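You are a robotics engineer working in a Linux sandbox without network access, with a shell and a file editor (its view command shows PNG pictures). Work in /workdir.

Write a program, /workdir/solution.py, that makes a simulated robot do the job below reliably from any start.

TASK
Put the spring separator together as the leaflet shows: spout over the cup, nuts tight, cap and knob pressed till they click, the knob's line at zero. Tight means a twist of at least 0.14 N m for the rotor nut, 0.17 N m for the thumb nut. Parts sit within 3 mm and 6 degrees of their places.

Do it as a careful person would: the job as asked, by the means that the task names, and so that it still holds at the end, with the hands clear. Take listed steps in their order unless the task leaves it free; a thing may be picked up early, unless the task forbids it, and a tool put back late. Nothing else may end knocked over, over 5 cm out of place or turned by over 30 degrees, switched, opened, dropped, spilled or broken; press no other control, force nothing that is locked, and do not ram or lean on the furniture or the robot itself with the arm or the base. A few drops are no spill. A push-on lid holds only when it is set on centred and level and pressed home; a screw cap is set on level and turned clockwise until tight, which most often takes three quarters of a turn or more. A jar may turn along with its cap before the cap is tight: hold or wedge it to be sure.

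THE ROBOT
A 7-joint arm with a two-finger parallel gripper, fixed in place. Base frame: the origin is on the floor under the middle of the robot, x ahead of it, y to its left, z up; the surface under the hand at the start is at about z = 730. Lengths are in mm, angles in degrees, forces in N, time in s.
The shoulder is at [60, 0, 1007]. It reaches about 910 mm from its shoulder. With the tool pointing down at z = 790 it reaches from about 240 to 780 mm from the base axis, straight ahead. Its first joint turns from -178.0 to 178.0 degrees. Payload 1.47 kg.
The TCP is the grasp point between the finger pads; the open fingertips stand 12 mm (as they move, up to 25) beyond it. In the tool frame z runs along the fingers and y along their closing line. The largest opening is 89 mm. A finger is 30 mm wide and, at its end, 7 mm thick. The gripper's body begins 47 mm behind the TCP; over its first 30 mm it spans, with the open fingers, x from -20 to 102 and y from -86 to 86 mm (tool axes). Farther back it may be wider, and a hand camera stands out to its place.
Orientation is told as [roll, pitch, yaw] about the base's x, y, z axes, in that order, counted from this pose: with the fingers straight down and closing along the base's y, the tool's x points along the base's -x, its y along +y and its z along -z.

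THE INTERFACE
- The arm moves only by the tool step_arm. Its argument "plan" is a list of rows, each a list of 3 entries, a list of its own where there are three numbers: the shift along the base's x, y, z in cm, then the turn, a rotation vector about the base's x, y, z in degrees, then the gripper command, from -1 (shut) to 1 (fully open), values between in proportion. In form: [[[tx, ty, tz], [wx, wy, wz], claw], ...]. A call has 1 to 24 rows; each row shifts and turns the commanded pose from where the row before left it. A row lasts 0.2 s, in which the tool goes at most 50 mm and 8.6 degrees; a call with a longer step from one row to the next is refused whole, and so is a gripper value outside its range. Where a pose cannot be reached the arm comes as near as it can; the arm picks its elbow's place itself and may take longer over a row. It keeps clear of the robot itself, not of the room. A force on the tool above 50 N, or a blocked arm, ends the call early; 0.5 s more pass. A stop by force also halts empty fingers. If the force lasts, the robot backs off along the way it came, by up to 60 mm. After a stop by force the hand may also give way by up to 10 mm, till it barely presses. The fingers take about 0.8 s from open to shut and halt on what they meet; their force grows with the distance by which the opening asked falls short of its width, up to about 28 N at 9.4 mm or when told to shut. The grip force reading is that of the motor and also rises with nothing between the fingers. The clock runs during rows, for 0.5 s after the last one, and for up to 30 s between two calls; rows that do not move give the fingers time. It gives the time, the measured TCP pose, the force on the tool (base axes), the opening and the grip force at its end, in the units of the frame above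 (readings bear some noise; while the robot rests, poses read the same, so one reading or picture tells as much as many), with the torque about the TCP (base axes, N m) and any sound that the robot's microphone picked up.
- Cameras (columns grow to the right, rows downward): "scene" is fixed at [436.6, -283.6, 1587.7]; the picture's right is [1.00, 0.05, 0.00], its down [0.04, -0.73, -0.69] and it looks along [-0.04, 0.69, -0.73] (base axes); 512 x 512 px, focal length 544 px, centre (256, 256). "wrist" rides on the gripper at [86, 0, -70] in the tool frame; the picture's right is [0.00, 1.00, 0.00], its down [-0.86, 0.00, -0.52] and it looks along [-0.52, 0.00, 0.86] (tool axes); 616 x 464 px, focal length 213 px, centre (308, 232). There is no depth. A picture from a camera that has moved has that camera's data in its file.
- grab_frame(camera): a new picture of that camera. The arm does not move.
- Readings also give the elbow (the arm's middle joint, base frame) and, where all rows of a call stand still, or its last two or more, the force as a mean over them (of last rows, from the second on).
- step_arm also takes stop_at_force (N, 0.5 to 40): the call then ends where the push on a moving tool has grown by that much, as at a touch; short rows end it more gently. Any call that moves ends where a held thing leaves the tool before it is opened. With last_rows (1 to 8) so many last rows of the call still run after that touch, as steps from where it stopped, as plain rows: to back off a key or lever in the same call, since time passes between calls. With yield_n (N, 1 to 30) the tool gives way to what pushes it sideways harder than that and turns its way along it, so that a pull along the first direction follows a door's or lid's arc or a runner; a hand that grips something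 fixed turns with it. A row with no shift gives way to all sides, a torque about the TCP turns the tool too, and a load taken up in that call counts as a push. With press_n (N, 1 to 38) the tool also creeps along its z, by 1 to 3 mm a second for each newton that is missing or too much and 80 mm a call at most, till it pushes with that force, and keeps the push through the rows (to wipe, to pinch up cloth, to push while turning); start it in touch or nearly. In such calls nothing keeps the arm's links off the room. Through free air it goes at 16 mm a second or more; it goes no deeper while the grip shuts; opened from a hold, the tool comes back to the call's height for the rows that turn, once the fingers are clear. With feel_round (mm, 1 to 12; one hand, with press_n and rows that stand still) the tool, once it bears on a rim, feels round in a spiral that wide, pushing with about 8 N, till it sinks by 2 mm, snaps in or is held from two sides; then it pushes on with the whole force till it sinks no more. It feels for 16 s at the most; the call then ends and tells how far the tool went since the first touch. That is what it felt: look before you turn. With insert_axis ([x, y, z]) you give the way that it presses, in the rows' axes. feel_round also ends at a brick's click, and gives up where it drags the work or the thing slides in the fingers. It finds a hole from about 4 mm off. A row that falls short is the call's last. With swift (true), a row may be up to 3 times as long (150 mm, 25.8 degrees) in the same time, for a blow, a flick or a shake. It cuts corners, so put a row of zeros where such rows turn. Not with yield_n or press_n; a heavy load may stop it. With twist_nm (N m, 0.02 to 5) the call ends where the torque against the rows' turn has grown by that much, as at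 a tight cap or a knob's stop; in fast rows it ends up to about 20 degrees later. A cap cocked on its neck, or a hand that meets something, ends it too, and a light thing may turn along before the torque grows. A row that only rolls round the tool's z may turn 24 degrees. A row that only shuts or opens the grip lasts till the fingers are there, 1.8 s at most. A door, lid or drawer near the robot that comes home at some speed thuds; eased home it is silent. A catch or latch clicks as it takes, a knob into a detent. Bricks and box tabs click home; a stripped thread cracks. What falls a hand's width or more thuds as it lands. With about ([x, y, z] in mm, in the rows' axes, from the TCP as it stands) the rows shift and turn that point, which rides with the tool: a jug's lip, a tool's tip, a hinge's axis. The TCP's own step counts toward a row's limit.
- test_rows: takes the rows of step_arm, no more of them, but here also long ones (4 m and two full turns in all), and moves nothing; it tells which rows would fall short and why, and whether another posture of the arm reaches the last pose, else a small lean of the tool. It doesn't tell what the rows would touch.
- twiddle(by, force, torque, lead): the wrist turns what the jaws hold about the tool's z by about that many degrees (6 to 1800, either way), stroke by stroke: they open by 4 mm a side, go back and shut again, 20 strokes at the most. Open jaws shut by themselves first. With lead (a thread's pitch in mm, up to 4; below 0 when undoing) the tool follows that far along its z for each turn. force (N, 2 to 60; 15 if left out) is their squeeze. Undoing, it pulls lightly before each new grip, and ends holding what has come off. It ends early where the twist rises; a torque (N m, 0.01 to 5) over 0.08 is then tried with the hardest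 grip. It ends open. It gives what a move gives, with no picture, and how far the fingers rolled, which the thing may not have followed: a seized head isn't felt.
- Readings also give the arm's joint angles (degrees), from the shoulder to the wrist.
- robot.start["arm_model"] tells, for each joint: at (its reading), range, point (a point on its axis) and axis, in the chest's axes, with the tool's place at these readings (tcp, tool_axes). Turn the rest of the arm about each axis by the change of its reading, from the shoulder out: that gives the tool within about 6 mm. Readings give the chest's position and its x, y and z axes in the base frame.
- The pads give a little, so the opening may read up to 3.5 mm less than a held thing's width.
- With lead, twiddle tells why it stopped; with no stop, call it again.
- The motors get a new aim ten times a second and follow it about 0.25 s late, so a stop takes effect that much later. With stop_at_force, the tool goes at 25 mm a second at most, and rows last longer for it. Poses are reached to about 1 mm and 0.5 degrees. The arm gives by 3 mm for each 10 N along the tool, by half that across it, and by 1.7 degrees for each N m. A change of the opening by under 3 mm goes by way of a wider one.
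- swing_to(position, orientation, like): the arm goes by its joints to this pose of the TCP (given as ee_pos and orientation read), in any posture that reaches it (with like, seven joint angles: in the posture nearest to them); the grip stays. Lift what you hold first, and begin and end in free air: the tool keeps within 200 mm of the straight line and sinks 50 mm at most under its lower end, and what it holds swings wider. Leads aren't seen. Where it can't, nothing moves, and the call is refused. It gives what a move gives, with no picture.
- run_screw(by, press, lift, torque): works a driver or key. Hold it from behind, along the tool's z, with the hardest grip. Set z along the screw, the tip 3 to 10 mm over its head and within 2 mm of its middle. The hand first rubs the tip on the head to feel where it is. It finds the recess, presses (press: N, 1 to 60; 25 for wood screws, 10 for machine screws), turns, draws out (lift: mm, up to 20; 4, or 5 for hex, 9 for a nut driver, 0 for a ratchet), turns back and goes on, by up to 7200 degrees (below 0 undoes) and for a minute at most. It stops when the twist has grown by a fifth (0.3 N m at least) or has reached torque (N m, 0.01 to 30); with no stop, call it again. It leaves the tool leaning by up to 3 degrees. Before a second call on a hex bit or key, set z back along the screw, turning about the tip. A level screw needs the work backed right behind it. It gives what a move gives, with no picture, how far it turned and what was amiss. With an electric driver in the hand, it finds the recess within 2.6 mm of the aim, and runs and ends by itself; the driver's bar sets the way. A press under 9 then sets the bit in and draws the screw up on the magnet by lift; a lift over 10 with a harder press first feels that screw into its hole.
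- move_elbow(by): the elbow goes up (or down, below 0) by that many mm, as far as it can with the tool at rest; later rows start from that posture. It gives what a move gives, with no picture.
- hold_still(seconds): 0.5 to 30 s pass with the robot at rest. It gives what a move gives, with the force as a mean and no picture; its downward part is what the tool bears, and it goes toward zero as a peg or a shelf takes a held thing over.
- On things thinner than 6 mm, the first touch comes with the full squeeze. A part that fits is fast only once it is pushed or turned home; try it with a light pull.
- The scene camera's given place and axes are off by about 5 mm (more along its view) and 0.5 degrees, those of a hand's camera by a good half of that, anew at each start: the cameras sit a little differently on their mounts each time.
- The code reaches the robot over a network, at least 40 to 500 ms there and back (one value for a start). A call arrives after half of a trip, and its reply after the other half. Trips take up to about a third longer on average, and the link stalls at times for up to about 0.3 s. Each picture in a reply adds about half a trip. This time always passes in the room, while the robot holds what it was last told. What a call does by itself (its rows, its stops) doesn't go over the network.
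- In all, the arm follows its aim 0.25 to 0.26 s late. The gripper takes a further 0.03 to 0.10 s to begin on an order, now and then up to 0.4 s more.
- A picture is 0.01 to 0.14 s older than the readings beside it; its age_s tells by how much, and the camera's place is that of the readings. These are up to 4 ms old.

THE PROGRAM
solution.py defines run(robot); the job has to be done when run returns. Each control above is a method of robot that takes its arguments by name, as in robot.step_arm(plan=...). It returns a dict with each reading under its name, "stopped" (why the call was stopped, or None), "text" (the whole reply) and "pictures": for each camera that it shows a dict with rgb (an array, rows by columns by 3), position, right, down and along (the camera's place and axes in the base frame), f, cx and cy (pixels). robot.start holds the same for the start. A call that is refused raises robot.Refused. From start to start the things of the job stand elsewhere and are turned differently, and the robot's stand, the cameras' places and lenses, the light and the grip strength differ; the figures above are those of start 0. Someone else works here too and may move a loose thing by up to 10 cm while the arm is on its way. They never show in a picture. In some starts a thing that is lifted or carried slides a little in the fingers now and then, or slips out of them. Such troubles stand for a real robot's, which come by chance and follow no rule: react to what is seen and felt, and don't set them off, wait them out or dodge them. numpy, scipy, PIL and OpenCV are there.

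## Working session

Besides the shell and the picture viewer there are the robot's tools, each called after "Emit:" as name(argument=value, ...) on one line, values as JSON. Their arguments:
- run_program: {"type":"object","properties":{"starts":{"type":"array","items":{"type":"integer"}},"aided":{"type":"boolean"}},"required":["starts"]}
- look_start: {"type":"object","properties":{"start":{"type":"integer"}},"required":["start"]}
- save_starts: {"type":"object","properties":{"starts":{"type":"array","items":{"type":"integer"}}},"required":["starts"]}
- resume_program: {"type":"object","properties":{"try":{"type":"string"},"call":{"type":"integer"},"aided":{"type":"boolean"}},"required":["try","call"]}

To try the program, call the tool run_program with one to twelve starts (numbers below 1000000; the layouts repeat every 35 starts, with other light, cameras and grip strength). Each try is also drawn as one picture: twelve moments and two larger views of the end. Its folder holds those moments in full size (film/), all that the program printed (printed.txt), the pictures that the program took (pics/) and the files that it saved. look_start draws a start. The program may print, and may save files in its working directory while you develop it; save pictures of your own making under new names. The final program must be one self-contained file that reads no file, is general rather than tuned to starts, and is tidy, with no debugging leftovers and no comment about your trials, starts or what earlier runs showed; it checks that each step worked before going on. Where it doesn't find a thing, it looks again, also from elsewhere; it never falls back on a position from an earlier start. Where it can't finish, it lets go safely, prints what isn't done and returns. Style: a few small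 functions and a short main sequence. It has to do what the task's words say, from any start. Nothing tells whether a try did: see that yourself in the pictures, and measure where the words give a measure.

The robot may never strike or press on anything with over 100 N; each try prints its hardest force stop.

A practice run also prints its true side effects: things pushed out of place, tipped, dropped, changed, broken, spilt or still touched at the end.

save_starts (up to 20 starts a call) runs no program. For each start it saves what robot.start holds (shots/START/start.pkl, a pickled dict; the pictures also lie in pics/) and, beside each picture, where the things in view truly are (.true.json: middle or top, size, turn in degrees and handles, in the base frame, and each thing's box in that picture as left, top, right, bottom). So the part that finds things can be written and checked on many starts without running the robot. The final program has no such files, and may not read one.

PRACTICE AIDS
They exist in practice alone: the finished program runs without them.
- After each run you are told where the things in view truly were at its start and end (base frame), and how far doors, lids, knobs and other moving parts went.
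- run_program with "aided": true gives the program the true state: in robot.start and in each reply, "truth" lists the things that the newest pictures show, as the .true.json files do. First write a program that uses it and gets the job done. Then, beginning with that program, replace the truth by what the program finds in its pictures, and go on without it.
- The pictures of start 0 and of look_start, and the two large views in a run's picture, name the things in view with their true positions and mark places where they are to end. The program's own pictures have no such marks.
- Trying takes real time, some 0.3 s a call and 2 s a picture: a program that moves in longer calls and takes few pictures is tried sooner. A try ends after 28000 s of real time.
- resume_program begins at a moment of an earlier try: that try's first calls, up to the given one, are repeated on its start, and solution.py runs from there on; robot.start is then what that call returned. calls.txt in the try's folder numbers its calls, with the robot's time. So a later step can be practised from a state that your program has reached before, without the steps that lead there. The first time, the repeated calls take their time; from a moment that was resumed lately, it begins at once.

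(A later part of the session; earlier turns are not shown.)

```bash
cd /workdir; cat src/f_plan.py src/g_bench.py
```

```text
# ---------------------------------------------------------------- choosing a hold

LEANS = (0, 4, 8, 12, 16, 20, 26, 32, 38, 44, 50)
LOW_PITCH = -32


def hand_boxes(gap):
    """The hand as boxes in the tool frame: body, wrist, stalk, camera and the fingers' sections."""
    half, tip = gap / 2, fingertip(gap)
    boxes = [((-21, 24), (-57, 57), (-130, -47)), ((-57, 45), (-45, 45), (-330, -88)),
             ((24, 70), (-8, 8), (-110, -76)), ((66, 104), (-17, 17), (-110, -52))]
    for thick, start, end in ((7, 0, 21), (13, 21, 43), (18, 43, 55), (30, 55, 66), (46, 66, 100)):
        boxes += [((-15, 15), y, (tip - end, tip - start)) for y in ((half, half + thick), (-half - thick, -half))]
    return np.array(boxes).transpose(2, 0, 1)[:, :, None]


def clearance(tool, gap, points):
    P = carry_points(inv(tool), points)
    P = P[(abs(P[:, 0] - 23) < 95) & (abs(P[:, 1]) < 105) & (P[:, 2] < 40)]
    low, high = hand_boxes(gap)
    beyond = np.maximum(low - P, P - high)
    return (norm(np.maximum(beyond, 0), axis=2) + np.minimum(beyond.max(2), 0)).min(initial=99)


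def hold_of(kind, grip, heading, lean):
    """The tool's pose in the part's frame.

    A leaning finger holds near its lower corner; on a wall, the middle of its covered face lies on the wall's tangent.
    """
    axes = tool_pose((0, 0, 0), heading, lean)[:3, :3]
    sin, cos = np.sin(np.radians(lean)), np.cos(np.radians(lean))
    ahead = min(10, lean / 2) * cos
    if grip.side:
        depth = kind.looks.height - grip.low
        ahead = depth * sin / cos / 2 + max(0, 15 * cos - depth * cos / (2 * sin + 1e-6))
    tip = grip.side * axes[:, 1] + ahead * unit(heading) + UP * (grip.low + 15 * sin)
    return pose(tip - fingertip(grip.width) * axes[:, 2], axes)


def ease(arm, tool, rise, grip, obstacles):
    """How comfortably the hand stands at this pose and above it; minus infinity where it cannot."""
    if not (arm.reaches(tool, -5) and arm.reaches(raised(tool, rise), -5)):
        return -np.inf
    room = clearance(tool, grip.width + grip.spare, obstacles)
    strain = max(0, 9 - min(arm.slack(tool), arm.slack(raised(tool, rise))))
    return 5 * np.log(min(room, 12)) - abs(arm.twist(tool)) / 40 - 1.2 * strain if room > 0.5 else -np.inf


@dataclass
class Move:
    grip: Grip
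    hold: np.ndarray
    goal: np.ndarray


def plan_move(arm, bench, part, goals, ways):
    """The best hold with which the part can be taken and set at one of the goals, or None."""
    kind, obstacles, best = part.kind, bench.obstacles(part), (-np.inf, None)
    swings = (0, -30, -60) if kind.thread else (0,)
    for lean, grip in product(LEANS, kind.grips):
        if best[0] > 25 - 0.6 * lean:
            break
        holds = {heading: hold_of(kind, grip, heading, lean) for heading in grip.headings}
        take = {heading: ease(arm, part.pose @ hold, 15, grip, obstacles) - 10 * bench.misses_near(part.pose @ hold)
                for heading, hold in holds.items()}
        if max(take.values()) == -np.inf:
            continue
        for goal in goals:
            put = {heading: min(ease(arm, goal @ upright(0, 0, 0, spin) @ hold, kind.sink, grip, obstacles)
                                for spin in swings) for heading, hold in holds.items()}
            for first, last in product(holds, holds):
                value = take[first] + put[last] - 0.6 * lean
                if (last - first) % (360 // ways) == 0 and value > best[0]:
                    best = value, Move(grip, holds[first], goal @ upright(0, 0, 0, last - first))
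    return best[1]


def roomy(arm, tool, grip, obstacles, room):
    return arm.reaches(tool, 0) and clearance(tool, grip.width + grip.spare, obstacles) > room


def turning_move(arm, part, site, facing, askew, swing):
    """The move that sets a fallen part down at the site, its top led from facing to the site's x and swung up from there.

    The hand stands askew of the part's axis; the fingers go as deep as the table lets them at both ends of the move.
    """
    kind = part.kind
    tool = arm.within_reach(tool_pose(part.middle, facing + askew, LOW_PITCH * bool(swing)))
    skin, body = (carry_points(inv(tool) @ part.pose, P) for P in (kind.skin, skin_of(kind.shape[:1])))
    width, tip = np.ptp(skin[:, 1]), fingertip(np.ptp(skin[:, 1]))
    hold = inv(part.pose) @ tool @ pose((body[:, 0].mean(), skin[:, 1].min() + width / 2, body[:, 2].mean() + 10 - tip))
    axes = turn(unit(yaw_of(site) - 90), swing) @ turn(UP, yaw_of(site) - facing) @ part.pose[:3, :3]
    goal = pose(site[:3, 3], axes) @ pose(-kind.middle)
    goal = raised(goal, TABLE_Z - Part(kind, goal, 0).foot)
    for T, floor in ((part.pose, part.foot), (goal, TABLE_Z)):
        corners = carry_points(T @ hold, [(-15, 0, tip), (15, 0, tip)])
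        hold = inv(T) @ raised(T @ hold, max(0, floor + 0.3 - corners[:, 2].min()))
    return Move(Grip(width, 12, 0), hold, goal)


def turning_sites(arm, bench, part, obstacles):
    """Free places and headings at which the hand can swing a part up from the table; the nearest first."""
    grip = Grip(2 * part.kind.radius, 12, 0)
    for spot in sorted(bench.free_spots(part), key=lambda spot: norm(spot - part.middle[:2])):
        place = np.r_[spot, TABLE_Z + max(26, part.kind.radius + 12)]
        for heading in arm.bearing(place) + np.array(sorted(range(-125, 126, 25), key=abs)):
            if all(roomy(arm, tool_pose(place, heading, LOW_PITCH + swing), grip, obstacles, 7) for swing in (0, 90)):
                yield upright(*spot, TABLE_Z, heading)


def plan_turn(arm, bench, part):
    """The move that swings a fallen part toward upright or, failing that, lays it where the hand can do so."""
    obstacles, top = bench.obstacles(part), part.pose[:3, 2]
    facings = [np.degrees(np.arctan2(top[1], top[0]))]
    if part.tilt > 155:
        facings = arm.bearing(part.middle) + np.array([0, 60, -60, 120, -120])
    ways = [(facing, 0, min(part.tilt, 90)) for facing in facings if part.foot < TABLE_Z + 2]
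    ways += [(facing, askew, 0) for askew in (0, 180, 90, -90) for facing in facings]
    for (facing, askew, swing), site in product(ways, islice(turning_sites(arm, bench, part, obstacles), 20)):
        move = turning_move(arm, part, site, facing, askew, swing)
        take, put = part.pose @ move.hold, move.goal @ move.hold
        if (move.grip.width + move.grip.spare < FULL_GAP and not bench.misses_near(take)
                and roomy(arm, take if swing else raised(take, 12), move.grip, obstacles, 1)
                and roomy(arm, put, move.grip, obstacles, 4)):
            return move
    raise Trouble("it lies where the hand cannot turn it over")
# ---------------------------------------------------------------- keeping track of the bench

LOOKOUTS = ((0, -220), (-280, -200), (-280, 20), (260, 40), (260, -190))


class Bench:
    """Where the base and the parts are believed to be."""

    def __init__(self, base):
        self.base, self.loose, self.built, self.fixtures = base, [], [], []
        self.leaflet, self.stands, self.misses = np.zeros((0, 3)), [], []
        self.usual_scores = {kind: 0.25 if kind is DRUM else 0.5 for kind in LEAFLET_ORDER}

    def missing(self):
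        """The kinds of the parts whose place is not known."""
        known = [part.kind for part in self.built + self.loose]
        return [kind for kind in LEAFLET_ORDER for _ in kind.seats[known.count(kind):]]

    def strike_off(self, part):
        self.loose = [other for other in self.loose if other is not part]

    def misses_near(self, tool):
        """How often a grasp from about this pose has failed."""
        return sum(apart(tool, T) < 25 and norm(rotation_between(tool, T)) < 25 for T in self.misses)

    def move_base(self, T):
        for part in self.built:
            part.pose = T @ inv(self.base) @ part.pose
        self.base = T

    def shapes(self, but=None):
        return [(BASE, self.base), *self.fixtures,
                *((part.kind.shape, part.pose) for part in self.built + self.loose if part is not but)]

    def skins(self, but=None):
        return np.vstack([carry_points(T, skin_of(shape)) for shape, T in self.shapes(but)])

    def obstacles(self, but=None):
        """Points to keep clear of; as the hand comes from above, everything counts down to the table."""
        tops = self.skins(but)
        tops = tops[np.argsort(-tops[:, 2])]
        tops = tops[np.unique((tops[:, :2] / 2).round(), axis=0, return_index=True)[1]]
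        return np.vstack([self.leaflet, *(tops[tops[:, 2] - drop > TABLE_Z] - UP * drop for drop in range(0, 220, 14))])

    def has_room_for(self, part):
        """Whether the part could be where it seems to be: borne by something, and not in another's place."""
        things = self.obstacles()
        beneath = things[norm(things[:, :2] - part.middle[:2], axis=1) < 45]
        return part.foot < beneath[:, 2].max(initial=TABLE_Z + 4) + 3 and not any(
            other.kind.topples and norm(other.middle - part.middle) < 8 for other in self.loose + self.built)

    def free_spots(self, part):
        """Places on the table, among those where the parts first stood, with room enough for this one."""
        spots = np.mgrid[-1000:1000:25, -1000:1000:25].reshape(2, -1).T
        spots = spots[Delaunay(self.stands).find_simplex(spots) >= 0]
        room = cdist(spots, self.obstacles(part)[:, :2]).min(1)
        on_table = carry_points(inv(self.base), np.c_[spots, np.full(len(spots), TABLE_Z + 5)])
        return spots[(room > part.kind.radius + 12) & ~BASE[0].inside(on_table) & ~BASE[1].inside(on_table)]


def go_along(arm, path, speed):
    arm.raise_elbow()
    if not arm.follow(path, speed):
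        raise Trouble(f"the arm was stopped on its way ({arm.reading['stopped']})")


def travel(arm, bench, target):
    """Takes the empty hand over everything to above the target."""
    ceiling = bench.skins()[:, 2].max() + 18
    arm.straighten(ceiling + 90)
    ends = (raised(T, max(0, ceiling - carry_points(T, [(-15, 0, 25), (15, 0, 25)])[:, 2].min())) for T in (arm.aim, target))
    go_along(arm, arm.arc(*ends), speed=200)


def passing_height(T, held, obstacles):
    """The height at which the tool, with what it holds, passes clear over everything round this pose."""
    skin = carry_points(T @ inv(held.hold), held.part.kind.skin)
    beneath = obstacles[cdist(obstacles[:, :2], skin[::3, :2]).min(1) < 25]
    rise = beneath[:, 2].max(initial=TABLE_Z) + 18 - skin[:, 2].min()
    return T[2, 3] + next((dz for dz in rise + np.arange(0, 200, 6)
                           if clearance(raised(T, dz), held.grip.width, obstacles) > 14), rise + 200)


def carry(arm, bench, held, target):
    """Takes a held part to the target or above it, no higher over things than it must be."""
    path, obstacles = arm.arc(arm.aim, target), bench.obstacles(held.part)
    heights = [arm.aim[2, 3], *(passing_height(T, held, obstacles) for T in path), target[2, 3]]
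    go_along(arm, [arm.within_reach(raised(T, max(heights[k:k + 3]) - T[2, 3])) for k, T in enumerate(path)], speed=100)


def look_at(arm, bench, point, distance=215, twist=0, lean=16):
    """A view of a point that is given in the base's frame."""
    T = arm.pointing_at(carry_points(bench.base, point), distance, twist, lean)
    travel(arm, bench, T)
    return arm.look()


def track_base(bench, view, screens=()):
    """Follows the base if the view shows that it has shifted; tells whether it is in sight at all."""
    found = fit(BASE, bench.base, [view], (3, 3, 0, 0, 0, 2), (3, 1.5, 0.7), [*bench.shapes()[1:], *screens])
    dbg('base', (inv(bench.base) @ found.pose)[:2, 3], yaw_of(inv(bench.base) @ found.pose), found.score, found.points)
    if found.score > 0.22 and found.points > 60 and (
            apart(found.pose, bench.base) > 0.8 or abs(yaw_of(inv(bench.base) @ found.pose)) > 0.6):
        bench.move_base(found.pose)
    return found.score > 0.18 or found.points < 60


def find_base(arm, bench):
    for twist in (0, 70, -70):
        view = look_at(arm, bench, (0, 0, 30), 230, twist)
        if not track_base(bench, view):
            guess = guess_base(view)
            if guess is None:
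                continue
            bench.move_base(fit(BASE, guess, [view], blurs=(6, 3, 1.5, 0.7)).pose)
        if track_base(bench, view):
            return view
    raise Trouble("the base is not to be seen")


def look_round(arm, bench, twist=0):
    return [look_at(arm, bench, (x, y, 0), twist=twist) for x, y in LOOKOUTS]


def look_closely(arm, bench, kind, place):
    """Views of a place from three sides, from as low as the things round it allow."""
    views, obstacles = [], bench.obstacles()
    for twist in (110, 0, -110):
        T = arm.pointing_at(place, 45 + max(kind.top, 2 * kind.radius) / 2, twist)
        while clearance(T, arm.gap, obstacles) < 12:
            T = raised(T, 8)
        travel(arm, bench, T)
        arm.follow([arm.within_reach(raised(T, min(25, arm.aim[2, 3] - T[2, 3])))], speed=100)
        arm.approach(T)
        views.append(arm.look())
    return views


def examine(arm, bench, kind, guess):
    """Looks closely at a guessed pose and tells whether a part of this kind was found there."""
    chart = Chart(look_closely(arm, bench, kind, carry_points(guess, kind.middle)), bench.base)
    dbg('EXAMINE', kind.name.replace(' ', '_'), arm.robot.n, guess.ravel())
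    part = recognise(chart, kind, guess, bench.shapes())
    dbg_lie(arm, part)
    if part.score < 0.6 * bench.usual_scores[kind] or chart.likeness(part) < 0.1 or not bench.has_room_for(part):
        return False
    bench.loose.append(part)
    return True


def guesses(chart, bench, kind, last_place):
    """Where a missing part may be, the likeliest first: on its seat, standing elsewhere, or fallen."""
    known = bench.loose + bench.built
    found = [T for T in (bench.base @ seat for seat in kind.seats) if apart(T, pose(last_place)) < 30 + kind.radius
             and all(part.kind is not kind or apart(part.pose, T) > 5 for part in bench.built)]
    found = sorted(found, key=lambda T: apart(T, pose(last_place)))[:1]
    found += [part.pose for part in find_parts(chart, [kind], known)]
    patches = chart.patches(kind)
    patches = patches[np.argsort(norm(patches[:, :2] - last_place[:2], axis=1) / 400 - np.log(patches[:, 3]))]
    alike = [part for part in known if tint_match(kind, part.kind.looks.tint) > 0.3]
    for T in map(pose, patches[:, :3] - kind.middle):
        if all(apart(T, other) > 22 for other in found) and all(apart(T, part.pose) > part.kind.radius + 4 for part in alike):
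            found.append(T)
    return found[:4]


def take_stock(arm, bench, views, last_place):
    """Strikes off the parts that are no longer where they were and searches for the missing ones."""
    chart = Chart(views, bench.base)
    bench.loose = [part for part in bench.loose if still_there(chart, part, bench.shapes(part))]
    for twist in (70, None):
        for kind in bench.missing():
            any(examine(arm, bench, kind, guess) for guess in guesses(chart, bench, kind, last_place))
        if twist is None or not bench.missing():
            break
        chart = Chart(look_round(arm, bench, twist) + look_round(arm, bench, -twist), bench.base)


def lay_out(arm, bench, views):
    """Finds the things on the table; while some are missing, looks again from elsewhere."""
    for twist in (70, -70, None):
        chart = Chart(views, bench.base)
        found = find_parts(chart, bench.missing())
        if len(found) == len(bench.missing()) or twist is None:
            break
        views = views + look_round(arm, bench, twist)
    bench.loose, bench.leaflet, bench.stands = found, chart.leaflet(), [part.pose[:2, 3] for part in found]
    bench.usual_scores.update({part.kind: part.score for part in found})
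    paddles = [part.pose for part in found if part.kind is PADDLE]
    if len(paddles) == len(PADDLE.seats):
        bench.fixtures = [(PADDLE_REST, upright(*np.mean(paddles, 0)[:2, 3], TABLE_Z, yaw_of(paddles[0])))]


def survey(arm):
    """Finds the base and the parts, and on the base learns how the hand's camera sits on its mount."""
    base = guess_base(View(arm.robot.start["pictures"]["scene"]))
    bench = Bench(upright(*arm.tool[:2, 3], TABLE_Z) if base is None else base)
    view = look_at(arm, bench, (0, 0, 30), 230)
    base = guess_base(view)
    if base is not None:
        bench.base = fit(BASE, base, [view], blurs=(6, 3, 1.5, 0.7)).pose
    views = [view if track_base(bench, view) else find_base(arm, bench)]
    views += [look_at(arm, bench, (0, -30, 40), 165, twist, lean=0) for twist in (135, 45, -45, -135)]
    views += look_round(arm, bench)
    found = fit(BASE, bench.base, views, (8, 8, 0, 0, 0, 3), (5, 3, 1.5, 0.7, 0.7), mount_spread=(2.5,) * 3 + (0.4,) * 3)
    dbg('calib', found.pose[:3, 3], yaw_of(found.pose), found.score, found.mount[:3, 3], rotation_between(np.eye(4), found.mount))
    bench.base, arm.mount = found.pose, found.mount
    for view in views:
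        view.camera = view.camera @ found.mount
    lay_out(arm, bench, views)
    return bench
```

```bash
cd /workdir; cat src/h_handling.py src/i_job.py
```

```text
# ---------------------------------------------------------------- handling one part

HOPS = [(1.2 * x, y, 0) for x, y in sorted(
    ((0.9 * (i + j % 2 / 2), 0.8 * j) for i in range(-4, 5) for j in range(-2, 3)), key=lambda p: np.hypot(p[0], 1.4 * p[1]))][:27]


@dataclass
class Held:
    """A part between the fingers; hold is the tool's pose in the part's frame."""
    part: Part
    grip: Grip
    hold: np.ndarray


def sight_part(bench, part, view):
    spread = (1.5, 1.5, 0, 0, 0, 3) if part.kind is PADDLE else loose_spread(part.kind, 3)
    found = fit(part.kind.shape, part.pose, [view], spread, screens=bench.shapes(part))
    dbg('see', part.kind.name, (inv(part.pose) @ found.pose)[:2, 3], yaw_of(inv(part.pose) @ found.pose), found.score, part.score, found.points)
    if found.score < 0.4 * part.score:
        raise Trouble("it is not where it was")
    part.pose = found.pose


def shut_on(arm, bench, grip):
    arm.open_to(0)
    dbg('gap', arm.gap, grip.width)
    if not -2.5 < arm.gap - grip.width < 3:
        bench.misses.append(arm.tool)
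        raise Trouble("the fingers missed it")


def grasp(arm, bench, part, move):
    """Comes down on the part, looking twice on the way, and shuts the fingers on it."""
    kind, grip = part.kind, move.grip
    bench.strike_off(part)
    arm.open_to(grip.width + grip.spare)
    travel(arm, bench, raised(part.pose @ move.hold, kind.top + 20))
    for height in (kind.top - grip.low + 10, 0):
        sight_part(bench, part, arm.look())
        target = raised(part.pose @ move.hold, height)
        if not arm.approach(target) and arm.tool[2, 3] > target[2, 3] + 2:
            bench.misses.append(arm.tool)
            raise Trouble("the hand touched something on its way to it")
    shut_on(arm, bench, grip)
    view = arm.look()
    hold = inv(part.pose) @ view.tool
    held = Held(part, grip, hold @ pose(Y * (inv(hold) @ move.hold)[1, 3]))
    if grip.side:
        refit_hold(held, view, (0.5, 0.5, 0.5, 1.5, 1.5, 5))
    follow_turn(held, view)
    return held


def follow_turn(held, view, screens=()):
    """Follows a part that has turned about its own axis between the pads."""
    if held.part.kind in (KNOB, ROTOR, LID):
        starts = [view.tool @ inv(held.hold) @ upright(0, 0, 0, angle) for angle in (0, -5, 5, -10, 10)]
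        found = best_fit(held.part.kind.shape, starts, [view], (0.5, 0.5, 0, 0, 0, 3), screens=screens)
        dbg('turned', yaw_of(inv(starts[0]) @ found.pose), found.score)
        held.hold = inv(found.pose) @ view.tool


def refit_hold(held, view, spread, screens=(), drops=(0,)):
    """Fits the held part's pose; spread is given at the pads, along and about the tool's axes."""
    starts = [raised(view.tool @ inv(held.hold), -drop) for drop in drops]
    found = best_fit(held.part.kind.shape, starts, [view], spread, blurs=(3, 2, 1, 0.7), screens=screens,
                     frame=view.tool @ pose(UP * (fingertip(held.grip.width) - 5)))
    dbg('refit', (inv(view.tool) @ found.pose)[:3, 3] - inv(held.hold)[:3, 3], rotation_between(inv(held.hold), inv(view.tool) @ found.pose), found.score, found.points)
    held.hold = inv(found.pose) @ view.tool


def watch_hold(arm, held, view, screens):
    """Checks that the part is still held and follows it if it has slid.

    One picture tells little along the line of sight, so that is left alone unless a slide shows across it.
    """
    kind = held.part.kind
    if arm.gap < held.grip.width - 2.7:
        raise Trouble("it has slipped out")
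    believed = view.tool @ inv(held.hold)
    sight = carry_points(believed, UP * kind.looks.height) - view.camera[:3, 3]
    sight, closing = sight / norm(sight), view.tool[:3, 1]
    across = np.cross(closing, sight) / norm(np.cross(closing, sight))
    frame = pose(carry_points(view.tool, UP * (fingertip(held.grip.width) - 5)), np.c_[across, np.cross(sight, across), sight])
    found = fit(kind.shape, believed, [view], (4, 0.5, 0, 0, 0, 0), (3, 2, 1, 0.7), screens, frame)
    slide = norm(found.pose[:3, 3] - believed[:3, 3])
    dbg('slide', (inv(frame) @ found.pose @ inv(believed) @ frame)[:2, 3], found.score, found.points)
    if kind is not PADDLE and slide < 1:
        held.hold = inv(found.pose) @ view.tool
    if slide > 1 or held.grip.side:
        refit_hold(held, view, (3, 0.5, 3, 0.5 + bool(held.grip.side), 3, 2 * (kind.ways < 24)), screens,
                   drops=np.arange(0, kind.top - held.grip.low - 2, 5))
    follow_turn(held, view, screens)


def lift(arm):
    if not arm.approach(raised(arm.aim, 12), force=10):
        raise Trouble("it did not come up")


def bring_over(arm, bench, held, goal, height):
    """Carries the part to that height above the goal, which is given in the base's frame."""
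    lift(arm)
    carry(arm, bench, held, raised(bench.base @ goal @ held.hold, height + 20))
    arm.snapped = False
    for above in (8, 2):
        view = arm.look()
        watch_hold(arm, held, view, bench.shapes(held.part))
        dbg_truth(arm, bench, held)
        if not track_base(bench, view, [(held.part.kind.shape, view.tool @ inv(held.hold))]):
            raise Trouble("the base is not where it was")
        if not arm.approach(raised(bench.base @ goal @ held.hold, height + above)):
            raise Trouble("it touched something on its way down")


def lower(arm, target, deeper=5):
    """Goes gently down till it touches, or to that much below the target; tells how far above it the hand came to rest."""
    for height in [*np.arange(arm.aim[2, 3] - target[2, 3] - 24, 2 - deeper, -24), -deeper]:
        if not arm.approach(raised(target, height), speed=6, force=3.5):
            break
    return arm.tool[2, 3] - target[2, 3]


def insert(arm, held, goal, play):
    """Lowers the held part till it is at the goal, or till it is held from several sides.

    Where the part bears on a rim, it hops round and wriggles till it goes in.
    """
    aim, rim, knocks, across = goal, np.inf, 0, turn(UP, yaw_of(goal @ held.hold))
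    while knocks < 3:
        height = lower(arm, aim @ held.hold)
        dbg('lowered', height, (inv(goal @ held.hold) @ arm.tool)[:2, 3])
        if height < play:
            return
        if height < rim - 1.5:
            rim, middle, hops, knocks = height, aim, zip(HOPS, cycle((1, -1, 0))), 0
        hop, way = next(hops, (None, 0))
        if hop is None:
            raise Trouble("it does not go in")
        aim = pose(across @ hop) @ middle @ upright(0, 0, 0, way * held.part.kind.wriggle)
        arm.follow([raised(arm.aim, 1.5), raised(aim @ held.hold, height + 1.5)], speed=10)
        knocks += norm(arm.reading["contact_force"][:2]) > 3.5


def press_home(arm, grip, target):
    """Presses the part down till it snaps; before each harder try the fingers take a fresh hold at the target."""
    for force in (14, 22, 30):
        if not arm.snapped:
            arm.approach(raised(arm.aim, -3 - 0.3 * force), speed=4, force=force)
        if arm.snapped:
            return
        arm.open_to(grip.width + grip.spare)
        arm.follow([target], speed=20)
        arm.open_to(0)
    raise Trouble("it does not snap home")


def let_go(arm, grip):
    arm.open_to(grip.width + grip.spare)
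    arm.approach(raised(arm.aim, 35))


def fit_at_seat(bench, part, views):
    """Fits the part to what stands on its seat or is caught above it."""
    starts = [raised(part.pose, height) for height in (0, 4, 8, part.kind.sink)]
    spread = (0.7, 0.7, 3, 0, 0, 0) if part.kind is PADDLE else (0.7, 0.7, 3, 1, 1, 8 * (part.kind.ways < 24))
    found = best_fit(part.kind.shape, starts, views, spread, screens=bench.shapes(part))
    dbg('SEATED', part.kind.name, (inv(part.pose) @ found.pose)[:3, 3], yaw_of(inv(part.pose) @ found.pose), tilt_of(found.pose), found.score, part.score, found.points)
    return found


def sits_right(part, found):
    off = inv(part.pose) @ found.pose
    return (found.points > 10 and found.score > 0.45 * part.score
            and norm(off[:3, 3]) < 2.9 and max(tilt_of(off), abs(yaw_of(off))) < 4)


def look_at_seat(arm, bench, part):
    return [look_at(arm, bench, carry_points(inv(bench.base), part.pose[:3, 3]), 120, twist, 0) for twist in (60, -60)]


def check_seated(arm, bench, part):
    """Makes sure that the part is where it was put; in doubt, looks from two more sides."""
    views = [arm.look()]
    dbg_truth(arm, bench, part)
    if not sits_right(part, fit_at_seat(bench, part, views)):
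        if not sits_right(part, fit_at_seat(bench, part, views + look_at_seat(arm, bench, part))):
            raise Trouble("it does not sit right")
    if part.kind.snap and not arm.snapped:
        raise Trouble("it has come off again")


# ---------------------------------------------------------------- nuts

STROKE = 240
SNUG, AMPLE, TWIST_NOISE = 0.12, 0.25, 0.035


class Nut:
    """A held nut on its thread; the hand swings round it, clockwise as the angle falls.

    left is how far the nut is still above its seat, going by the turns made.
    """

    def __init__(self, arm, move, left, obstacles):
        self.arm, self.grip, self.axis, self.left = arm, move.grip, move.goal[:3, 3], left
        self.home = self.start = move.goal @ move.hold
        high, low = (self.limit(way, obstacles) for way in (1, -1))
        self.last = max(low, min(0, high - STROKE, -STROKE / 2 - arm.twist(self.home)))
        self.first = min(high, self.last + STROKE)
        self.angle, self.start, self.twists = 0.0, raised(arm.aim, -left), [0.0]
        dbg('range', self.first, self.last)
        if self.first - self.last < 20:
            raise Trouble("the hand has no room to turn it")

    def tool_at(self, angle, left):
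        return pose(self.axis + UP * max(left, -0.3)) @ upright(0, 0, 0, angle) @ pose(-self.axis) @ self.start

    def limit(self, way, obstacles):
        for angle in way * np.arange(0, 300, 5.0):
            T = self.tool_at(angle + 5 * way, 0)
            if not self.arm.reaches(raised(T, self.left), 4) or clearance(T, self.grip.width + 7, obstacles) < 0.5:
                break
        return angle

    def swing(self, angle, step, lead=PITCH, **options):
        """Swings the hand to the angle by rows of that step, sinking by lead for each turn."""
        before, middle = self.angle, (self.angle + angle) / 2
        turns = np.linspace(0, before - angle, 2 + int(abs(before - angle) / step))[1:]
        free = self.arm.follow([self.tool_at(before - t, self.left - lead * t / 360) for t in turns],
                               spin_rate=(step + 1.5) / ROW_TIME, settle=0, swift=step > 7, **options)
        self.angle = middle + wrap(yaw_of(self.arm.tool) - yaw_of(self.start) - middle)
        self.left -= lead * (before - self.angle) / 360
        return free

    def regrip(self):
        self.arm.open_to(self.grip.width + 7)
        self.start = self.home
        self.swing(self.first, 22, lead=0)
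        self.arm.open_to(0)

    def run_down(self, height):
        """Screws on, stroke by stroke, till the nut is at that height or snug."""
        while self.swing(max(self.last, self.angle - 360 * (self.left - height) / PITCH), 15, twist_nm=SNUG):
            if self.left < height + 0.05:
                break
            self.regrip()
        dbg('left', self.left)

    def bears(self, twist):
        """Turns on by small steps till the nut has borne more than the twist: amply, or time and again as the pads slip."""
        fresh = []
        while self.angle - 6 > self.last and len(fresh) < (24 if max(fresh, default=0) > 0.1 else 4):
            self.swing(self.angle - 6, 6.5)
            lever = (self.arm.tool[:3, 3] - self.axis) / 1000
            fresh.append(self.arm.reading["wrist_torque"][2] + np.cross(lever, self.arm.reading["contact_force"])[2])
            self.twists.append(fresh[-1])
            dbg('twist', fresh[-1])
            margin = TWIST_NOISE if len(self.twists) < 48 else 0
            if min(self.twists[-2:]) > AMPLE or sum(felt > twist + margin for felt in self.twists) > 3:
                return True
        return False
# ---------------------------------------------------------------- the job

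TRIES = 6


def set_down(arm, bench, held, spot):
    """Stands the held part at a pose on the table."""
    bring_over(arm, bench, held, inv(bench.base) @ spot, held.part.kind.stand + 4)
    arm.held = None
    insert(arm, held, spot, play=3)
    let_go(arm, held.grip)
    bench.loose.append(Part(held.part.kind, spot, held.part.score))


def bring_nearer(arm, bench, part):
    """Moves a part that no one hold can take to its seat to where the hand has more choice."""
    spots = sorted(bench.free_spots(part),
                   key=lambda spot: abs(norm(spot - arm.shoulder[:2]) - 520) + 0.2 * norm(spot - part.pose[:2, 3]))
    move = plan_move(arm, bench, part, [upright(*spot, TABLE_Z) for spot in spots[:3]], ways=24)
    if move is None:
        bench.strike_off(part)
        raise Trouble("it is out of the hand's reach")
    arm.held = grasp(arm, bench, part, move)
    set_down(arm, bench, arm.held, move.goal)


def turn_over(arm, bench, part):
    """Brings a fallen part one move nearer to standing upright, and looks how it has come to rest."""
    bench.strike_off(part)
    move = plan_turn(arm, bench, part)
    tool = part.pose @ move.hold
    dbg('PLAN turn', part.kind.name, part.tilt, Part(part.kind, move.goal, 0).tilt, tilt_of(tool), tilt_of(move.goal @ move.hold), arm.twist(tool), arm.twist(move.goal @ move.hold), move.grip.width, move.goal[:3, 3])
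    arm.open_to(move.grip.width + move.grip.spare)
    travel(arm, bench, raised(tool, 60))
    arm.approach(raised(tool, 14))
    lower(arm, tool, deeper=1)
    arm.follow([raised(arm.aim, 0.6)], speed=10)
    shut_on(arm, bench, move.grip)
    held = Held(part, move.grip, inv(part.pose) @ arm.tool)
    lift(arm)
    carry(arm, bench, held, raised(move.goal @ held.hold, 20))
    lower(arm, move.goal @ held.hold)
    let_go(arm, move.grip)
    if not examine(arm, bench, part.kind, move.goal):
        raise Trouble("it is not where it was set down")


def choose_move(arm, bench, kind, seat):
    """A loose part of this kind and the move that takes it to the seat; the part is stood up or brought nearer first."""
    for _ in range(TRIES):
        parts = sorted((part for part in bench.loose if part.kind is kind), key=lambda part: apart(part.pose, bench.base @ seat) > 4)
        fallen = [part for part in parts if part.tilt > 30]
        if not parts:
            raise Trouble("it is nowhere to be seen")
        if fallen:
            turn_over(arm, bench, fallen[0])
            continue
        for part in parts:
            move = plan_move(arm, bench, part, [bench.base @ seat], kind.ways)
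            if move:
                dbg('PLAN', kind.name, tilt_of(move.hold), move.grip.side, yaw_of(move.hold), arm.twist(part.pose @ move.hold), arm.twist(move.goal @ move.hold))
                return part, move
        bring_nearer(arm, bench, parts[0])
    raise Trouble("no hold takes it to its seat")


def fit_part(arm, bench, kind, seat):
    """Sets a part of this kind on the seat. A nut stops a turn short of it, or it would tip what it clamps."""
    part, move = choose_move(arm, bench, kind, seat)
    goal = inv(bench.base) @ move.goal
    held = arm.held = grasp(arm, bench, part, move)
    if apart(part.pose, move.goal) > 4:
        bring_over(arm, bench, held, goal, kind.sink)
    else:
        arm.approach(raised(move.goal @ held.hold, max(0, part.pose[2, 3] - move.goal[2, 3])))
    move.goal = bench.base @ goal
    insert(arm, held, raised(move.goal, kind.thread + kind.snap), kind.play)
    part.pose, arm.held = raised(move.goal, PITCH * bool(kind.thread)), None
    if kind.snap:
        press_home(arm, move.grip, raised(move.goal @ move.hold, kind.snap))
    if kind.thread:
        Nut(arm, move, kind.thread, bench.obstacles(part)).run_down(PITCH)
    let_go(arm, move.grip)
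    check_seated(arm, bench, part)
    bench.built.append(part)


def tighten(arm, bench, kind, seat):
    """Turns the nut on this seat till it is tight."""
    part = min((part for part in bench.built if part.kind is kind), key=lambda part: apart(part.pose, bench.base @ seat))
    move = plan_move(arm, bench, part, [bench.base @ seat], kind.ways)
    if move is None:
        raise Trouble("it is out of the hand's reach")
    left = part.pose[2, 3] - move.goal[2, 3]
    part.pose = raised(move.goal, left)
    dbg('PLAN tighten', kind.name, tilt_of(move.hold), arm.twist(move.goal @ move.hold))
    grasp(arm, bench, part, move)
    part.pose = move.goal = raised(part.pose, -left)
    nut = Nut(arm, move, left, bench.obstacles(part))
    for _ in range(10):
        nut.run_down(-4)
        nut.regrip()
        if nut.bears(kind.tight):
            let_go(arm, move.grip)
            return check_seated(arm, bench, part)
        if nut.left < -3.9:
            break
    raise Trouble("it does not get tight")


def leaflet_steps():
    """The steps in their order; of two nuts the first is tightened once more after the second."""
    for kind in LEAFLET_ORDER:
        yield from ((fit_part, kind, seat) for seat in kind.seats)
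        if kind.thread:
            yield from ((tighten, kind, seat) for seat in kind.seats + kind.seats[:-1])


def clear_hand(arm, bench):
    """Puts back what the hand still holds and lifts it clear."""
    held, arm.held = arm.held, None
    if held and arm.gap > held.grip.width - 2.7:
        arm.approach(raised(arm.aim, held.part.kind.sink), force=10)
        try:
            return set_down(arm, bench, held, held.part.pose)
        except Trouble:
            lower(arm, raised(arm.aim, -250))
    arm.open_to(arm.gap + 8)
    arm.approach(raised(arm.aim, 35))


def attempt(arm, bench, step, kind, seat):
    """Tries a step, after each mishap with a fresh look at everything; tells whether it worked."""
    for tries in range(TRIES):
        try:
            if tries:
                last_place = arm.tool[:3, 3]
                clear_hand(arm, bench)
                take_stock(arm, bench, [find_base(arm, bench)] + look_round(arm, bench), last_place)
            step(arm, bench, kind, seat)
            return True
        except Trouble as trouble:
            print(f"{kind.name}: {trouble}")
            dbg('TROUBLE', trouble)
    return False


def assemble(arm, bench, steps):
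    """Works through the steps, striking off those that are done, and leaves the hand clear."""
    while steps and attempt(arm, bench, *steps[0]):
        steps.pop(0)
        dbg_checkpoint(arm, bench, steps)
    arm.deadline = arm.reading["time_s"] + 200
    clear_hand(arm, bench)
    look_at(arm, bench, (0, -60, 120))


def run(robot):
    arm, steps = Arm(robot), list(leaflet_steps())
    try:
        bench = survey(arm)
        dbg_checkpoint(arm, bench, steps)
        assemble(arm, bench, steps)
    except Trouble as trouble:
        print(trouble)
    undone = [f"{'tighten' if step is tighten else 'fit'} the {kind.name}" for step, kind, _ in steps]
    print("not done: " + ", ".join(undone) if undone else "the separator is together")
```

```bash
cd /workdir; cat dev/build.sh dev/full.py dev/rec.py dev/lib.py dev/r1.py dev/s.sh dev/tr.sh dev/chk.py dev/ed.py; ls runs; ls runs/020 | head -30
```

```text
#!/bin/bash
cd /workdir
if [ -z "$1" ]; then cat src/*.py | grep -v "^ *dbg[a-z_]*(" > solution.py; else cat src/*.py dev/rec.py dev/common.py dev/$1.py > solution.py; fi
python3 -c "import ast;ast.parse(open('/workdir/solution.py').read())"; date
PATIENCE=2300
run=recorded(run)


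# ---- development recorder
import pickle as _pickle, time as _time, traceback as _tb, builtins as _bi
_LOG = []
_CUT = "; the commanded pose now lies on the row's line, as far along as the tool got"
_OUT = open('dbg.txt', 'w')
def dbg(*a):
    _OUT.write(' '.join(str(np.round(x, 2).tolist()) if isinstance(x, (np.ndarray, float)) else str(x) for x in a) + '\n'); _OUT.flush()
class Rec:
    def __init__(s, robot):
        s.robot, s.start, s.Refused, s.n, s.pics = robot, robot.start, robot.Refused, 0, 0
        s.truth, s.offset = robot.start.get('truth'), 0
    def __getattr__(s, name):
        def call(**kw):
            r = getattr(s.robot, name)(**kw); s.n += 1
            e = {k: v for k, v in r.items() if k != 'pictures'}
            e.update(call=name, n=s.n, args=kw)
            if r.get('pictures'):
                s.pics += 1; p = list(r['pictures'].values())[0]
                e['pic'] = {**p, 'rgb': cv2.imencode('.jpg', p['rgb'], [cv2.IMWRITE_JPEG_QUALITY, 97, cv2.IMWRITE_JPEG_SAMPLING_FACTOR, cv2.IMWRITE_JPEG_SAMPLING_FACTOR_444])[1]}
                s.truth = r.get('truth')
                dbg(f'   #{s.n} picture')
            elif name != 'test_rows':
                known = ('time_s','ee_pos','orientation','contact_force','mean force','wrist_torque','finger_gap','grasp_force','joint angles','elbow','joints allow','chest')
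                extra = ' | '.join(l for l in r['text'].split('\n') if not l.startswith(known))
                o = {k: (v if not isinstance(v, float) else round(v, 2)) for k, v in kw.items() if k not in ('plan', 'position', 'orientation', 'like')}
                dbg(f"   #{s.n} {name if name != 'step_arm' else len(kw['plan'])} {o or ''} t{r['time_s']} p{r['ee_pos']} y{r['orientation'][2]:.0f} F{r.get('mean force', r['contact_force'])} M{r['wrist_torque']} g{r['finger_gap']}/{r['grasp_force']} j3={r['joint angles'][2]:.0f} {extra.replace('the force on the tool changed by as much as was asked','FORCE').replace(_CUT,'')}")
            _LOG.append(e)
            return r
        return call
def recorded(main):
    def run(robot):
        t = _time.time()
        try:
            main(Rec(robot))
        except Exception:
            print(_tb.format_exc()[-900:]); dbg(_tb.format_exc())
        _pickle.dump(_LOG, open('rec.pkl', 'wb'))
        dbg('real', _time.time() - t, 'cpu', _time.process_time())
    return run
import glob,pickle,json,sys
def dbg(*a): pass
dbg_truth=dbg_checkpoint=dbg_lie=dbg
exec(''.join(open(f).read() for f in sorted(glob.glob('/workdir/src/*.py'))))
from vw import sheet,crop,load,pic
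def truth(i):
    t={}
    for c in ['scene','wrist']:
        for x in json.load(open(f'/workdir/shots/{i%35}/pics/000_{c}.true.json'))['things']: t[(x['name'],tuple(x['centre']))]=x
    return list(t.values())
def overlay(view,items,s=1,screens=()):
    im=cv2.resize(view.image.astype(np.uint8),None,fx=s,fy=s,interpolation=cv2.INTER_CUBIC)
    for sh,T in items:
        P,n=visible_edges(sh,T,view,view.camera,screens)
        for p in view.pixels(carry_points(T,P)): cv2.circle(im,tuple(((p+.5)*s*16-8).astype(int)),int(8*max(1,s*.5)),(0,255,0),-1,cv2.LINE_AA,4)
    return im
def rec(run):
    L=pickle.load(open(glob.glob(f'/workdir/runs/{run}*/rec.pkl')[0],'rb'))
    for e in L:
        if 'pic' in e: e['pic']['rgb']=cv2.imdecode(e['pic']['rgb'],1)
    return L
def views_of(L,mount=np.eye(4)):
    V=[];gap=89.
    for e in L:
        gap=e.get('finger_gap',gap)
        if 'pic' in e:
            v=View(e['pic'],mount,gap if e['args']['camera']=='wrist' else None); v.n=e['n']; v.truth=e.get('truth'); V.append(v)
    return V
def state(run,k): return pickle.load(open(glob.glob(f'/workdir/runs/{run}*/state_{k}.pkl')[0],'rb'))
def main(robot):
    arm,bench,steps=restore(robot,'/workdir/runs/012_start2/state_4.pkl')
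    assemble(arm,bench,steps[:3])
run=recorded(main)
#!/bin/bash
# summary of a run: s.sh 012_start0 [from-regex] [to-regex]
grep -v "^   #\|^identify\|^base\|^gap\|^calib" /workdir/runs/$1/dbg.txt | awk -v a="${2:-.}" -v b="${3:-NEVER}" '$0~a{p=1} p&&$0~b{print;exit} p' | sed 's/, /,/g; s/   truth-belief/TB/; s/lowered/L/; s/CHECKPOINT/CP/' | awk '{ if ($1=="PLAN"||$1=="TROUBLE"||$1=="SEATED") printf "\n"; printf "%s | ", $0 } END {print ""}'
#!/bin/bash
# recovery summary of a run: tr.sh 019_start55
grep -v "^   #\|^identify\|^base\|^gap\|^calib\|^slide\|^turned\|^twist\|^left\|^range\|^refit" /workdir/runs/$1/dbg.txt | awk '$1=="TROUBLE"{p=1} $1=="CHECKPOINT"{if(p)print; p=0} p' | awk '$1=="there"{ if ($(NF-2)<0.2||$NF<0.2||$(NF-3)>2) print; next} $1=="EXAMINE"{print $1,$2,$3,$7,$11,$15; next} {print}' | sed 's/, /,/g; s/the arm was stopped on its way (stopped in row [0-9]*: the held thing left.*/SLIP/; s/RECOGNISED/REC/; s/EXAMINE/EX/; s/lowered/L/' | awk '{ if ($1=="TROUBLE") printf "\n"; printf "%s | ", $0 } END {print ""}'
import sys,re,glob,json,numpy as np
for d in sorted(glob.glob(f'/workdir/runs/{sys.argv[1]}_start*')):
    L=open(d+'/dbg.txt').read().split('\n')
    seat=[];tw=[];cur=[];tr=[]
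    for l in L:
        if l.startswith('SEATED'):
            m=re.match(r'SEATED (.*) (\[.*\]) (\S+) (\S+) (\S+) (\S+) (\S+)',l); o=json.loads(m[2])
            seat.append((m[1],np.linalg.norm(o),abs(float(m[3])),float(m[4]),float(m[5])/float(m[6])))
        if l.startswith('twist'): cur.append(float(l.split()[1]))
        if l.startswith('CHECKPOINT') and cur: tw.append(f'{max(cur):.2f}/{cur[-1]:.2f}({len(cur)})'); cur=[]
    w=max(seat,key=lambda s:s[1]); y=max(seat,key=lambda s:s[2]); t=max(seat,key=lambda s:s[3]); q=min(seat,key=lambda s:s[4])
    print(d[-7:],len(seat),f'off {w[0]} {w[1]:.1f} | yaw {y[0]} {y[2]:.1f} | tilt {t[0]} {t[3]:.1f} | q {q[0]} {q[4]:.2f} | tw',*tw,'| hops',sum(l.startswith('lowered') for l in L),'|',L[-2][:9])

def sub(path,*pairs):
    p='/workdir/src/'+path; s=open(p).read()
    for a,b in zip(pairs[::2],pairs[1::2]):
        assert a in s,(path,a); s=s.replace(a,b)
    open(p,'w').write(s)
def cut(path,a,b,new):
    p='/workdir/src/'+path; s=open(p).read(); i=s.index(a); j=s.index(b,i) if b else len(s)
    open(p,'w').write(s[:i]+new+s[j:])
003_start1
004_start0
005_start0
006_start0
007_start11
007_start12
007_start16
007_start19
007_start2
007_start21
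007_start25
007_start26
007_start30
007_start31
007_start34
007_start5
008_start0
009_start0
010_start0
010_start11
010_start2
010_start34
011_start11
011_start34
012_start0
012_start11
012_start2
012_start34
013_start2
014_start0
014_start1
014_start11
014_start2
014_start3
014_start34
014_start4
014_start5
014_start6
014_start7
014_start8
014_start9
015_start10
015_start12
015_start13
015_start14
015_start15
015_start16
015_start17
015_start18
015_start19
015_start20
015_start21
015_start22
016_start0
017_start10
017_start23
017_start24
017_start25
017_start26
017_start27
017_start28
017_start29
017_start30
017_start31
017_start32
017_start33
018_start0
018_start12
018_start24
018_start3
019_start45
019_start47
019_start48
019_start49
019_start50
019_start51
019_start52
019_start53
019_start54
019_start55
019_start56
019_start57
020_start35
020_start36
020_start37
020_start38
020_start39
020_start40
020_start41
020_start42
020_start43
020_start44
020_start46
020_start64ls: cannot access 'runs/020': No such file or directory
```

```bash
cd /workdir; dev/py dev/chk.py 020 2>/dev/null || dev/py chk.py 020; cat dev/common.py; cat dev/py; echo; dev/tr.sh 020_start44 | cut -c1-1500; dev/tr.sh 020_start37 | cut -c1-1200;  dev/tr.sh 020_start46 | cut -c1-1200
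```

```text
start35 22 off drum 1.3 | yaw lid 0.4 | tilt cap 1.2 | q paddle 0.00 | tw 0.29/0.29(6) 0.35/0.35(5) 0.33/0.33(14) 0.32/0.26(6) | hops 17 | real 1385
start36 21 off drum 2.4 | yaw drum 0.6 | tilt cap 1.4 | q paddle 0.00 | tw 0.33/0.20(4) 0.23/0.23(6) 0.27/0.26(15) 0.35/0.35(2) | hops 16 | real 1714
start37 21 off cap 2.7 | yaw knob 2.8 | tilt liner 1.2 | q paddle 0.00 | tw 0.25/0.21(7) 0.27/0.27(17) 0.24/0.22(18) 0.25/0.21(15) | hops 23 | real 1867
start38 17 off drum 63.4 | yaw drum 4.6 | tilt drum 1.7 | q paddle 0.00 | tw 0.31/0.31(5) | hops 14 | real 1077
start39 1 off knob 0.4 | yaw knob 1.1 | tilt knob 0.3 | q knob 0.77 | tw | hops 192 | real 1210
start40 21 off drum 1.6 | yaw lid 0.8 | tilt cap 1.0 | q paddle 0.00 | tw 0.25/0.21(5) 0.26/0.26(5) 0.33/0.33(14) 0.30/0.29(4) | hops 16 | real 1552
start41 22 off thumb nut 1.5 | yaw knob 1.4 | tilt cap 1.1 | q paddle 0.00 | tw 0.31/0.21(4) 0.26/0.25(6) 0.35/0.32(20) 0.32/0.29(6) | hops 17 | real 1457
start42 22 off cap 1.6 | yaw knob 0.9 | tilt cap 1.6 | q paddle 0.00 | tw 0.26/0.25(8) 0.28/0.28(6) 0.31/0.31(11) 0.28/0.28(11) | hops 19 | real 1399
start43 22 off drum 1.9 | yaw rotor 1.9 | tilt cap 1.1 | q paddle 0.00 | tw 0.26/0.26(3) 0.29/0.29(3) 0.38/0.38(17) 0.35/0.31(4) | hops 20 | real 1325
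start44 21 off drum 2.6 | yaw knob 0.3 | tilt cap 1.1 | q paddle 0.00 | tw 0.26/0.23(7) 0.34/0.26(5) 0.32/0.32(13) 0.26/0.26(15) | hops 72 | real 1599
start46 22 off thumb nut 2.0 | yaw knob 2.5 | tilt thumb nut 1.5 | q paddle 0.00 | tw 0.27/0.23(9) 0.28/0.28(5) 0.30/0.30(18) 0.35/0.27(6) | hops 27 | real 1616
start64 22 off thumb nut 1.8 | yaw rotor 2.3 | tilt cap 1.6 | q paddle 0.00 | tw 0.29/0.29(6) 0.28/0.24(6) 0.27/0.27(11) 0.32/0.32(2) | hops 30 | real 1342
NAMES={'speed knob':KNOB,'catch cup':CUP,'spacer ring':SPACER,'rotor':ROTOR,'rotor nut':ROTOR_NUT,'rotor paddle':PADDLE,'liner ring':LINER,'separator drum':DRUM,'drum lid':LID,'thumb nut':THUMB_NUT,'hopper':HOPPER,'hopper cap':CAP}
def true_pose(t):
    T=upright(*t['centre'][:2],t['foot_top_z'][0],t['yaw'])
    if t['name']=='separator drum': T=T@pose((0,21.5,0))
    return T
def dbg_truth(arm,bench,x):
    held=isinstance(x,Held); part=x.part if held else x
    P=arm.tool@inv(x.hold) if held else part.pose
    c=[t for t in (arm.robot.truth or []) if NAMES.get(t['name']) is part.kind]
    if c:
        t=min(c,key=lambda t:norm(true_pose(t)[:3,3]-P[:3,3])); T=true_pose(t)
        F=turn(UP,-yaw_of(arm.tool)) if held else inv(bench.base)[:3,:3]
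        dbg('   truth-belief' if held else '   TRUTH-seat',F@(T[:3,3]-P[:3,3]),'yaw',round(wrap(t['yaw']-yaw_of(P),360/part.kind.ways),1) if part.kind.ways<24 else '','tilt',t['tilt'],round(tilt_of(P),1))
def dbg_checkpoint(arm,bench,steps):
    pk=lambda L:[(LEAFLET_ORDER.index(p.kind),p.pose,p.score) for p in L]
    k=len(list(leaflet_steps()))-len(steps)
    dbg('CHECKPOINT',k,'call',arm.robot.n+arm.robot.offset,'t',arm.reading['time_s'])
    _pickle.dump(dict(n=arm.robot.n+arm.robot.offset,base=bench.base,mount=arm.mount,claw=arm.claw,step=k,loose=pk(bench.loose),built=pk(bench.built),leaflet=bench.leaflet,stands=bench.stands,fix=[T for _,T in bench.fixtures],model=arm.robot.start['arm_model']),open(f'state_{k}.pkl','wb'))
def restore(robot,path):
    s=_pickle.load(open(path,'rb')); robot.start.setdefault('arm_model',s['model']); robot.offset=s['n']
    arm=Arm(robot); arm.mount,arm.claw=s['mount'],s['claw']; bench=Bench(s['base'])
    un=lambda L:[Part(LEAFLET_ORDER[k],T,d) for k,T,d in L]
    bench.loose=un(s['loose']); bench.leaflet,bench.stands=s['leaflet'],s['stands']
    bench.fixtures=[(PADDLE_REST,T) for T in s['fix']]; steps=list(leaflet_steps())
    if 'step' in s: bench.built=un(s['built']); return arm,bench,steps[s['step']:]
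    done=[x for x in steps if x[0] is fit_part][:s['done']]
    bench.built=[Part(k,bench.base@seat,.5) for _,k,seat in done]
    nxt=[i for i,x in enumerate(steps) if x[0] is fit_part][s['done']]
    return arm,bench,steps[nxt:]
def dbg_lie(arm,part):
    c=[t for t in (arm.robot.truth or []) if NAMES.get(t['name']) is part.kind]
    if c:
        t=min(c,key=lambda t:norm(t['centre']-part.middle))
        dbg('   TRUTH-lie',np.array(t['centre'])-part.middle,'tilt',t['tilt'],round(part.tilt),'yaw',t['yaw'],round(yaw_of(part.pose)))
#!/bin/bash
cd /workdir/dev; PYTHONPATH=/workdir/dev:$PYTHONPATH exec python3 "$@"


TROUBLE it does not go in | L 3.2 [-0.87,-0.38] | L 3.0 [0.87,-0.24] | L 3.3 [-1.49,0.77] | L 3.2 [1.01,-0.5] | L 3.1 [-0.46,0.75] | L 3.3 [-0.54,-1.22] | L 3.0 [-0.03,1.66] | L 3.2 [1.26,-0.14] | L 3.2 [-2.04,-0.1] | L 3.1 [-2.18,-0.06] | L 3.0 [1.47,0.76] | L 3.1 [1.84,-1.42] | L 3.2 [-1.87,-0.0] | L 3.1 [2.42,0.25] | L 3.2 [-0.39,1.47] | L 3.1 [-0.64,-2.07] | L 3.2 [-0.54,2.18] | L 3.0 [0.7,-2.03] | L 3.2 [1.58,1.39] | L 3.0 [-0.14,-0.89] | L 3.1 [-2.85,0.15] | L 3.1 [-3.44,-1.08] | L 3.0 [2.88,0.04] | L 3.1 [3.3,-0.97] | L 3.0 [-2.98,-0.03] | L 3.0 [3.17,0.77] | L 3.3 [-2.0,1.52] | L 3.2 [-2.28,-1.13] | EX paddle 423 310.05,572.47,798.0, | REC paddle [335.4,596.5,802.64] 3.71 58.53 0.63 0.0 | EX paddle 439 396.58,209.79,735.0, | REC paddle [396.55,209.45,748.47] 0.54 4.49 0.54 0.75 | PLAN paddle 0.0 0.0 -0.0 -2.23 -21.4 | see paddle [0.43,0.2] -1.15 0.51 0.54 50 | see paddle [-0.1,0.08] 0.03 0.67 0.54 44 | L -0.76 [0.08,-0.27] | SEATED paddle [0.11,0.68,0.64] 0.0 0.0 0.65 0.54 28 | CHECKPOINT 10 call 460 t 862.8 | 

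TROUBLE it is not where it was | EX lid 413 687.82,442.63,730.0, | REC lid [687.79,442.83,744.57] 0.25 5.82 0.46 0.99 | PLAN lid 16.0 0.0 -120.0 1.38 -39.91 | see lid [-0.41,-0.08] -0.06 0.46 0.46 258 | see lid [0.11,-0.18] 0.03 0.48 0.46 206 | L 1.32 [0.82,-0.06] | SEATED lid [0.35,0.15,0.03] -0.2 0.49 0.44 0.46 202 | CHECKPOINT 13 call 435 t 950.8 | 
```

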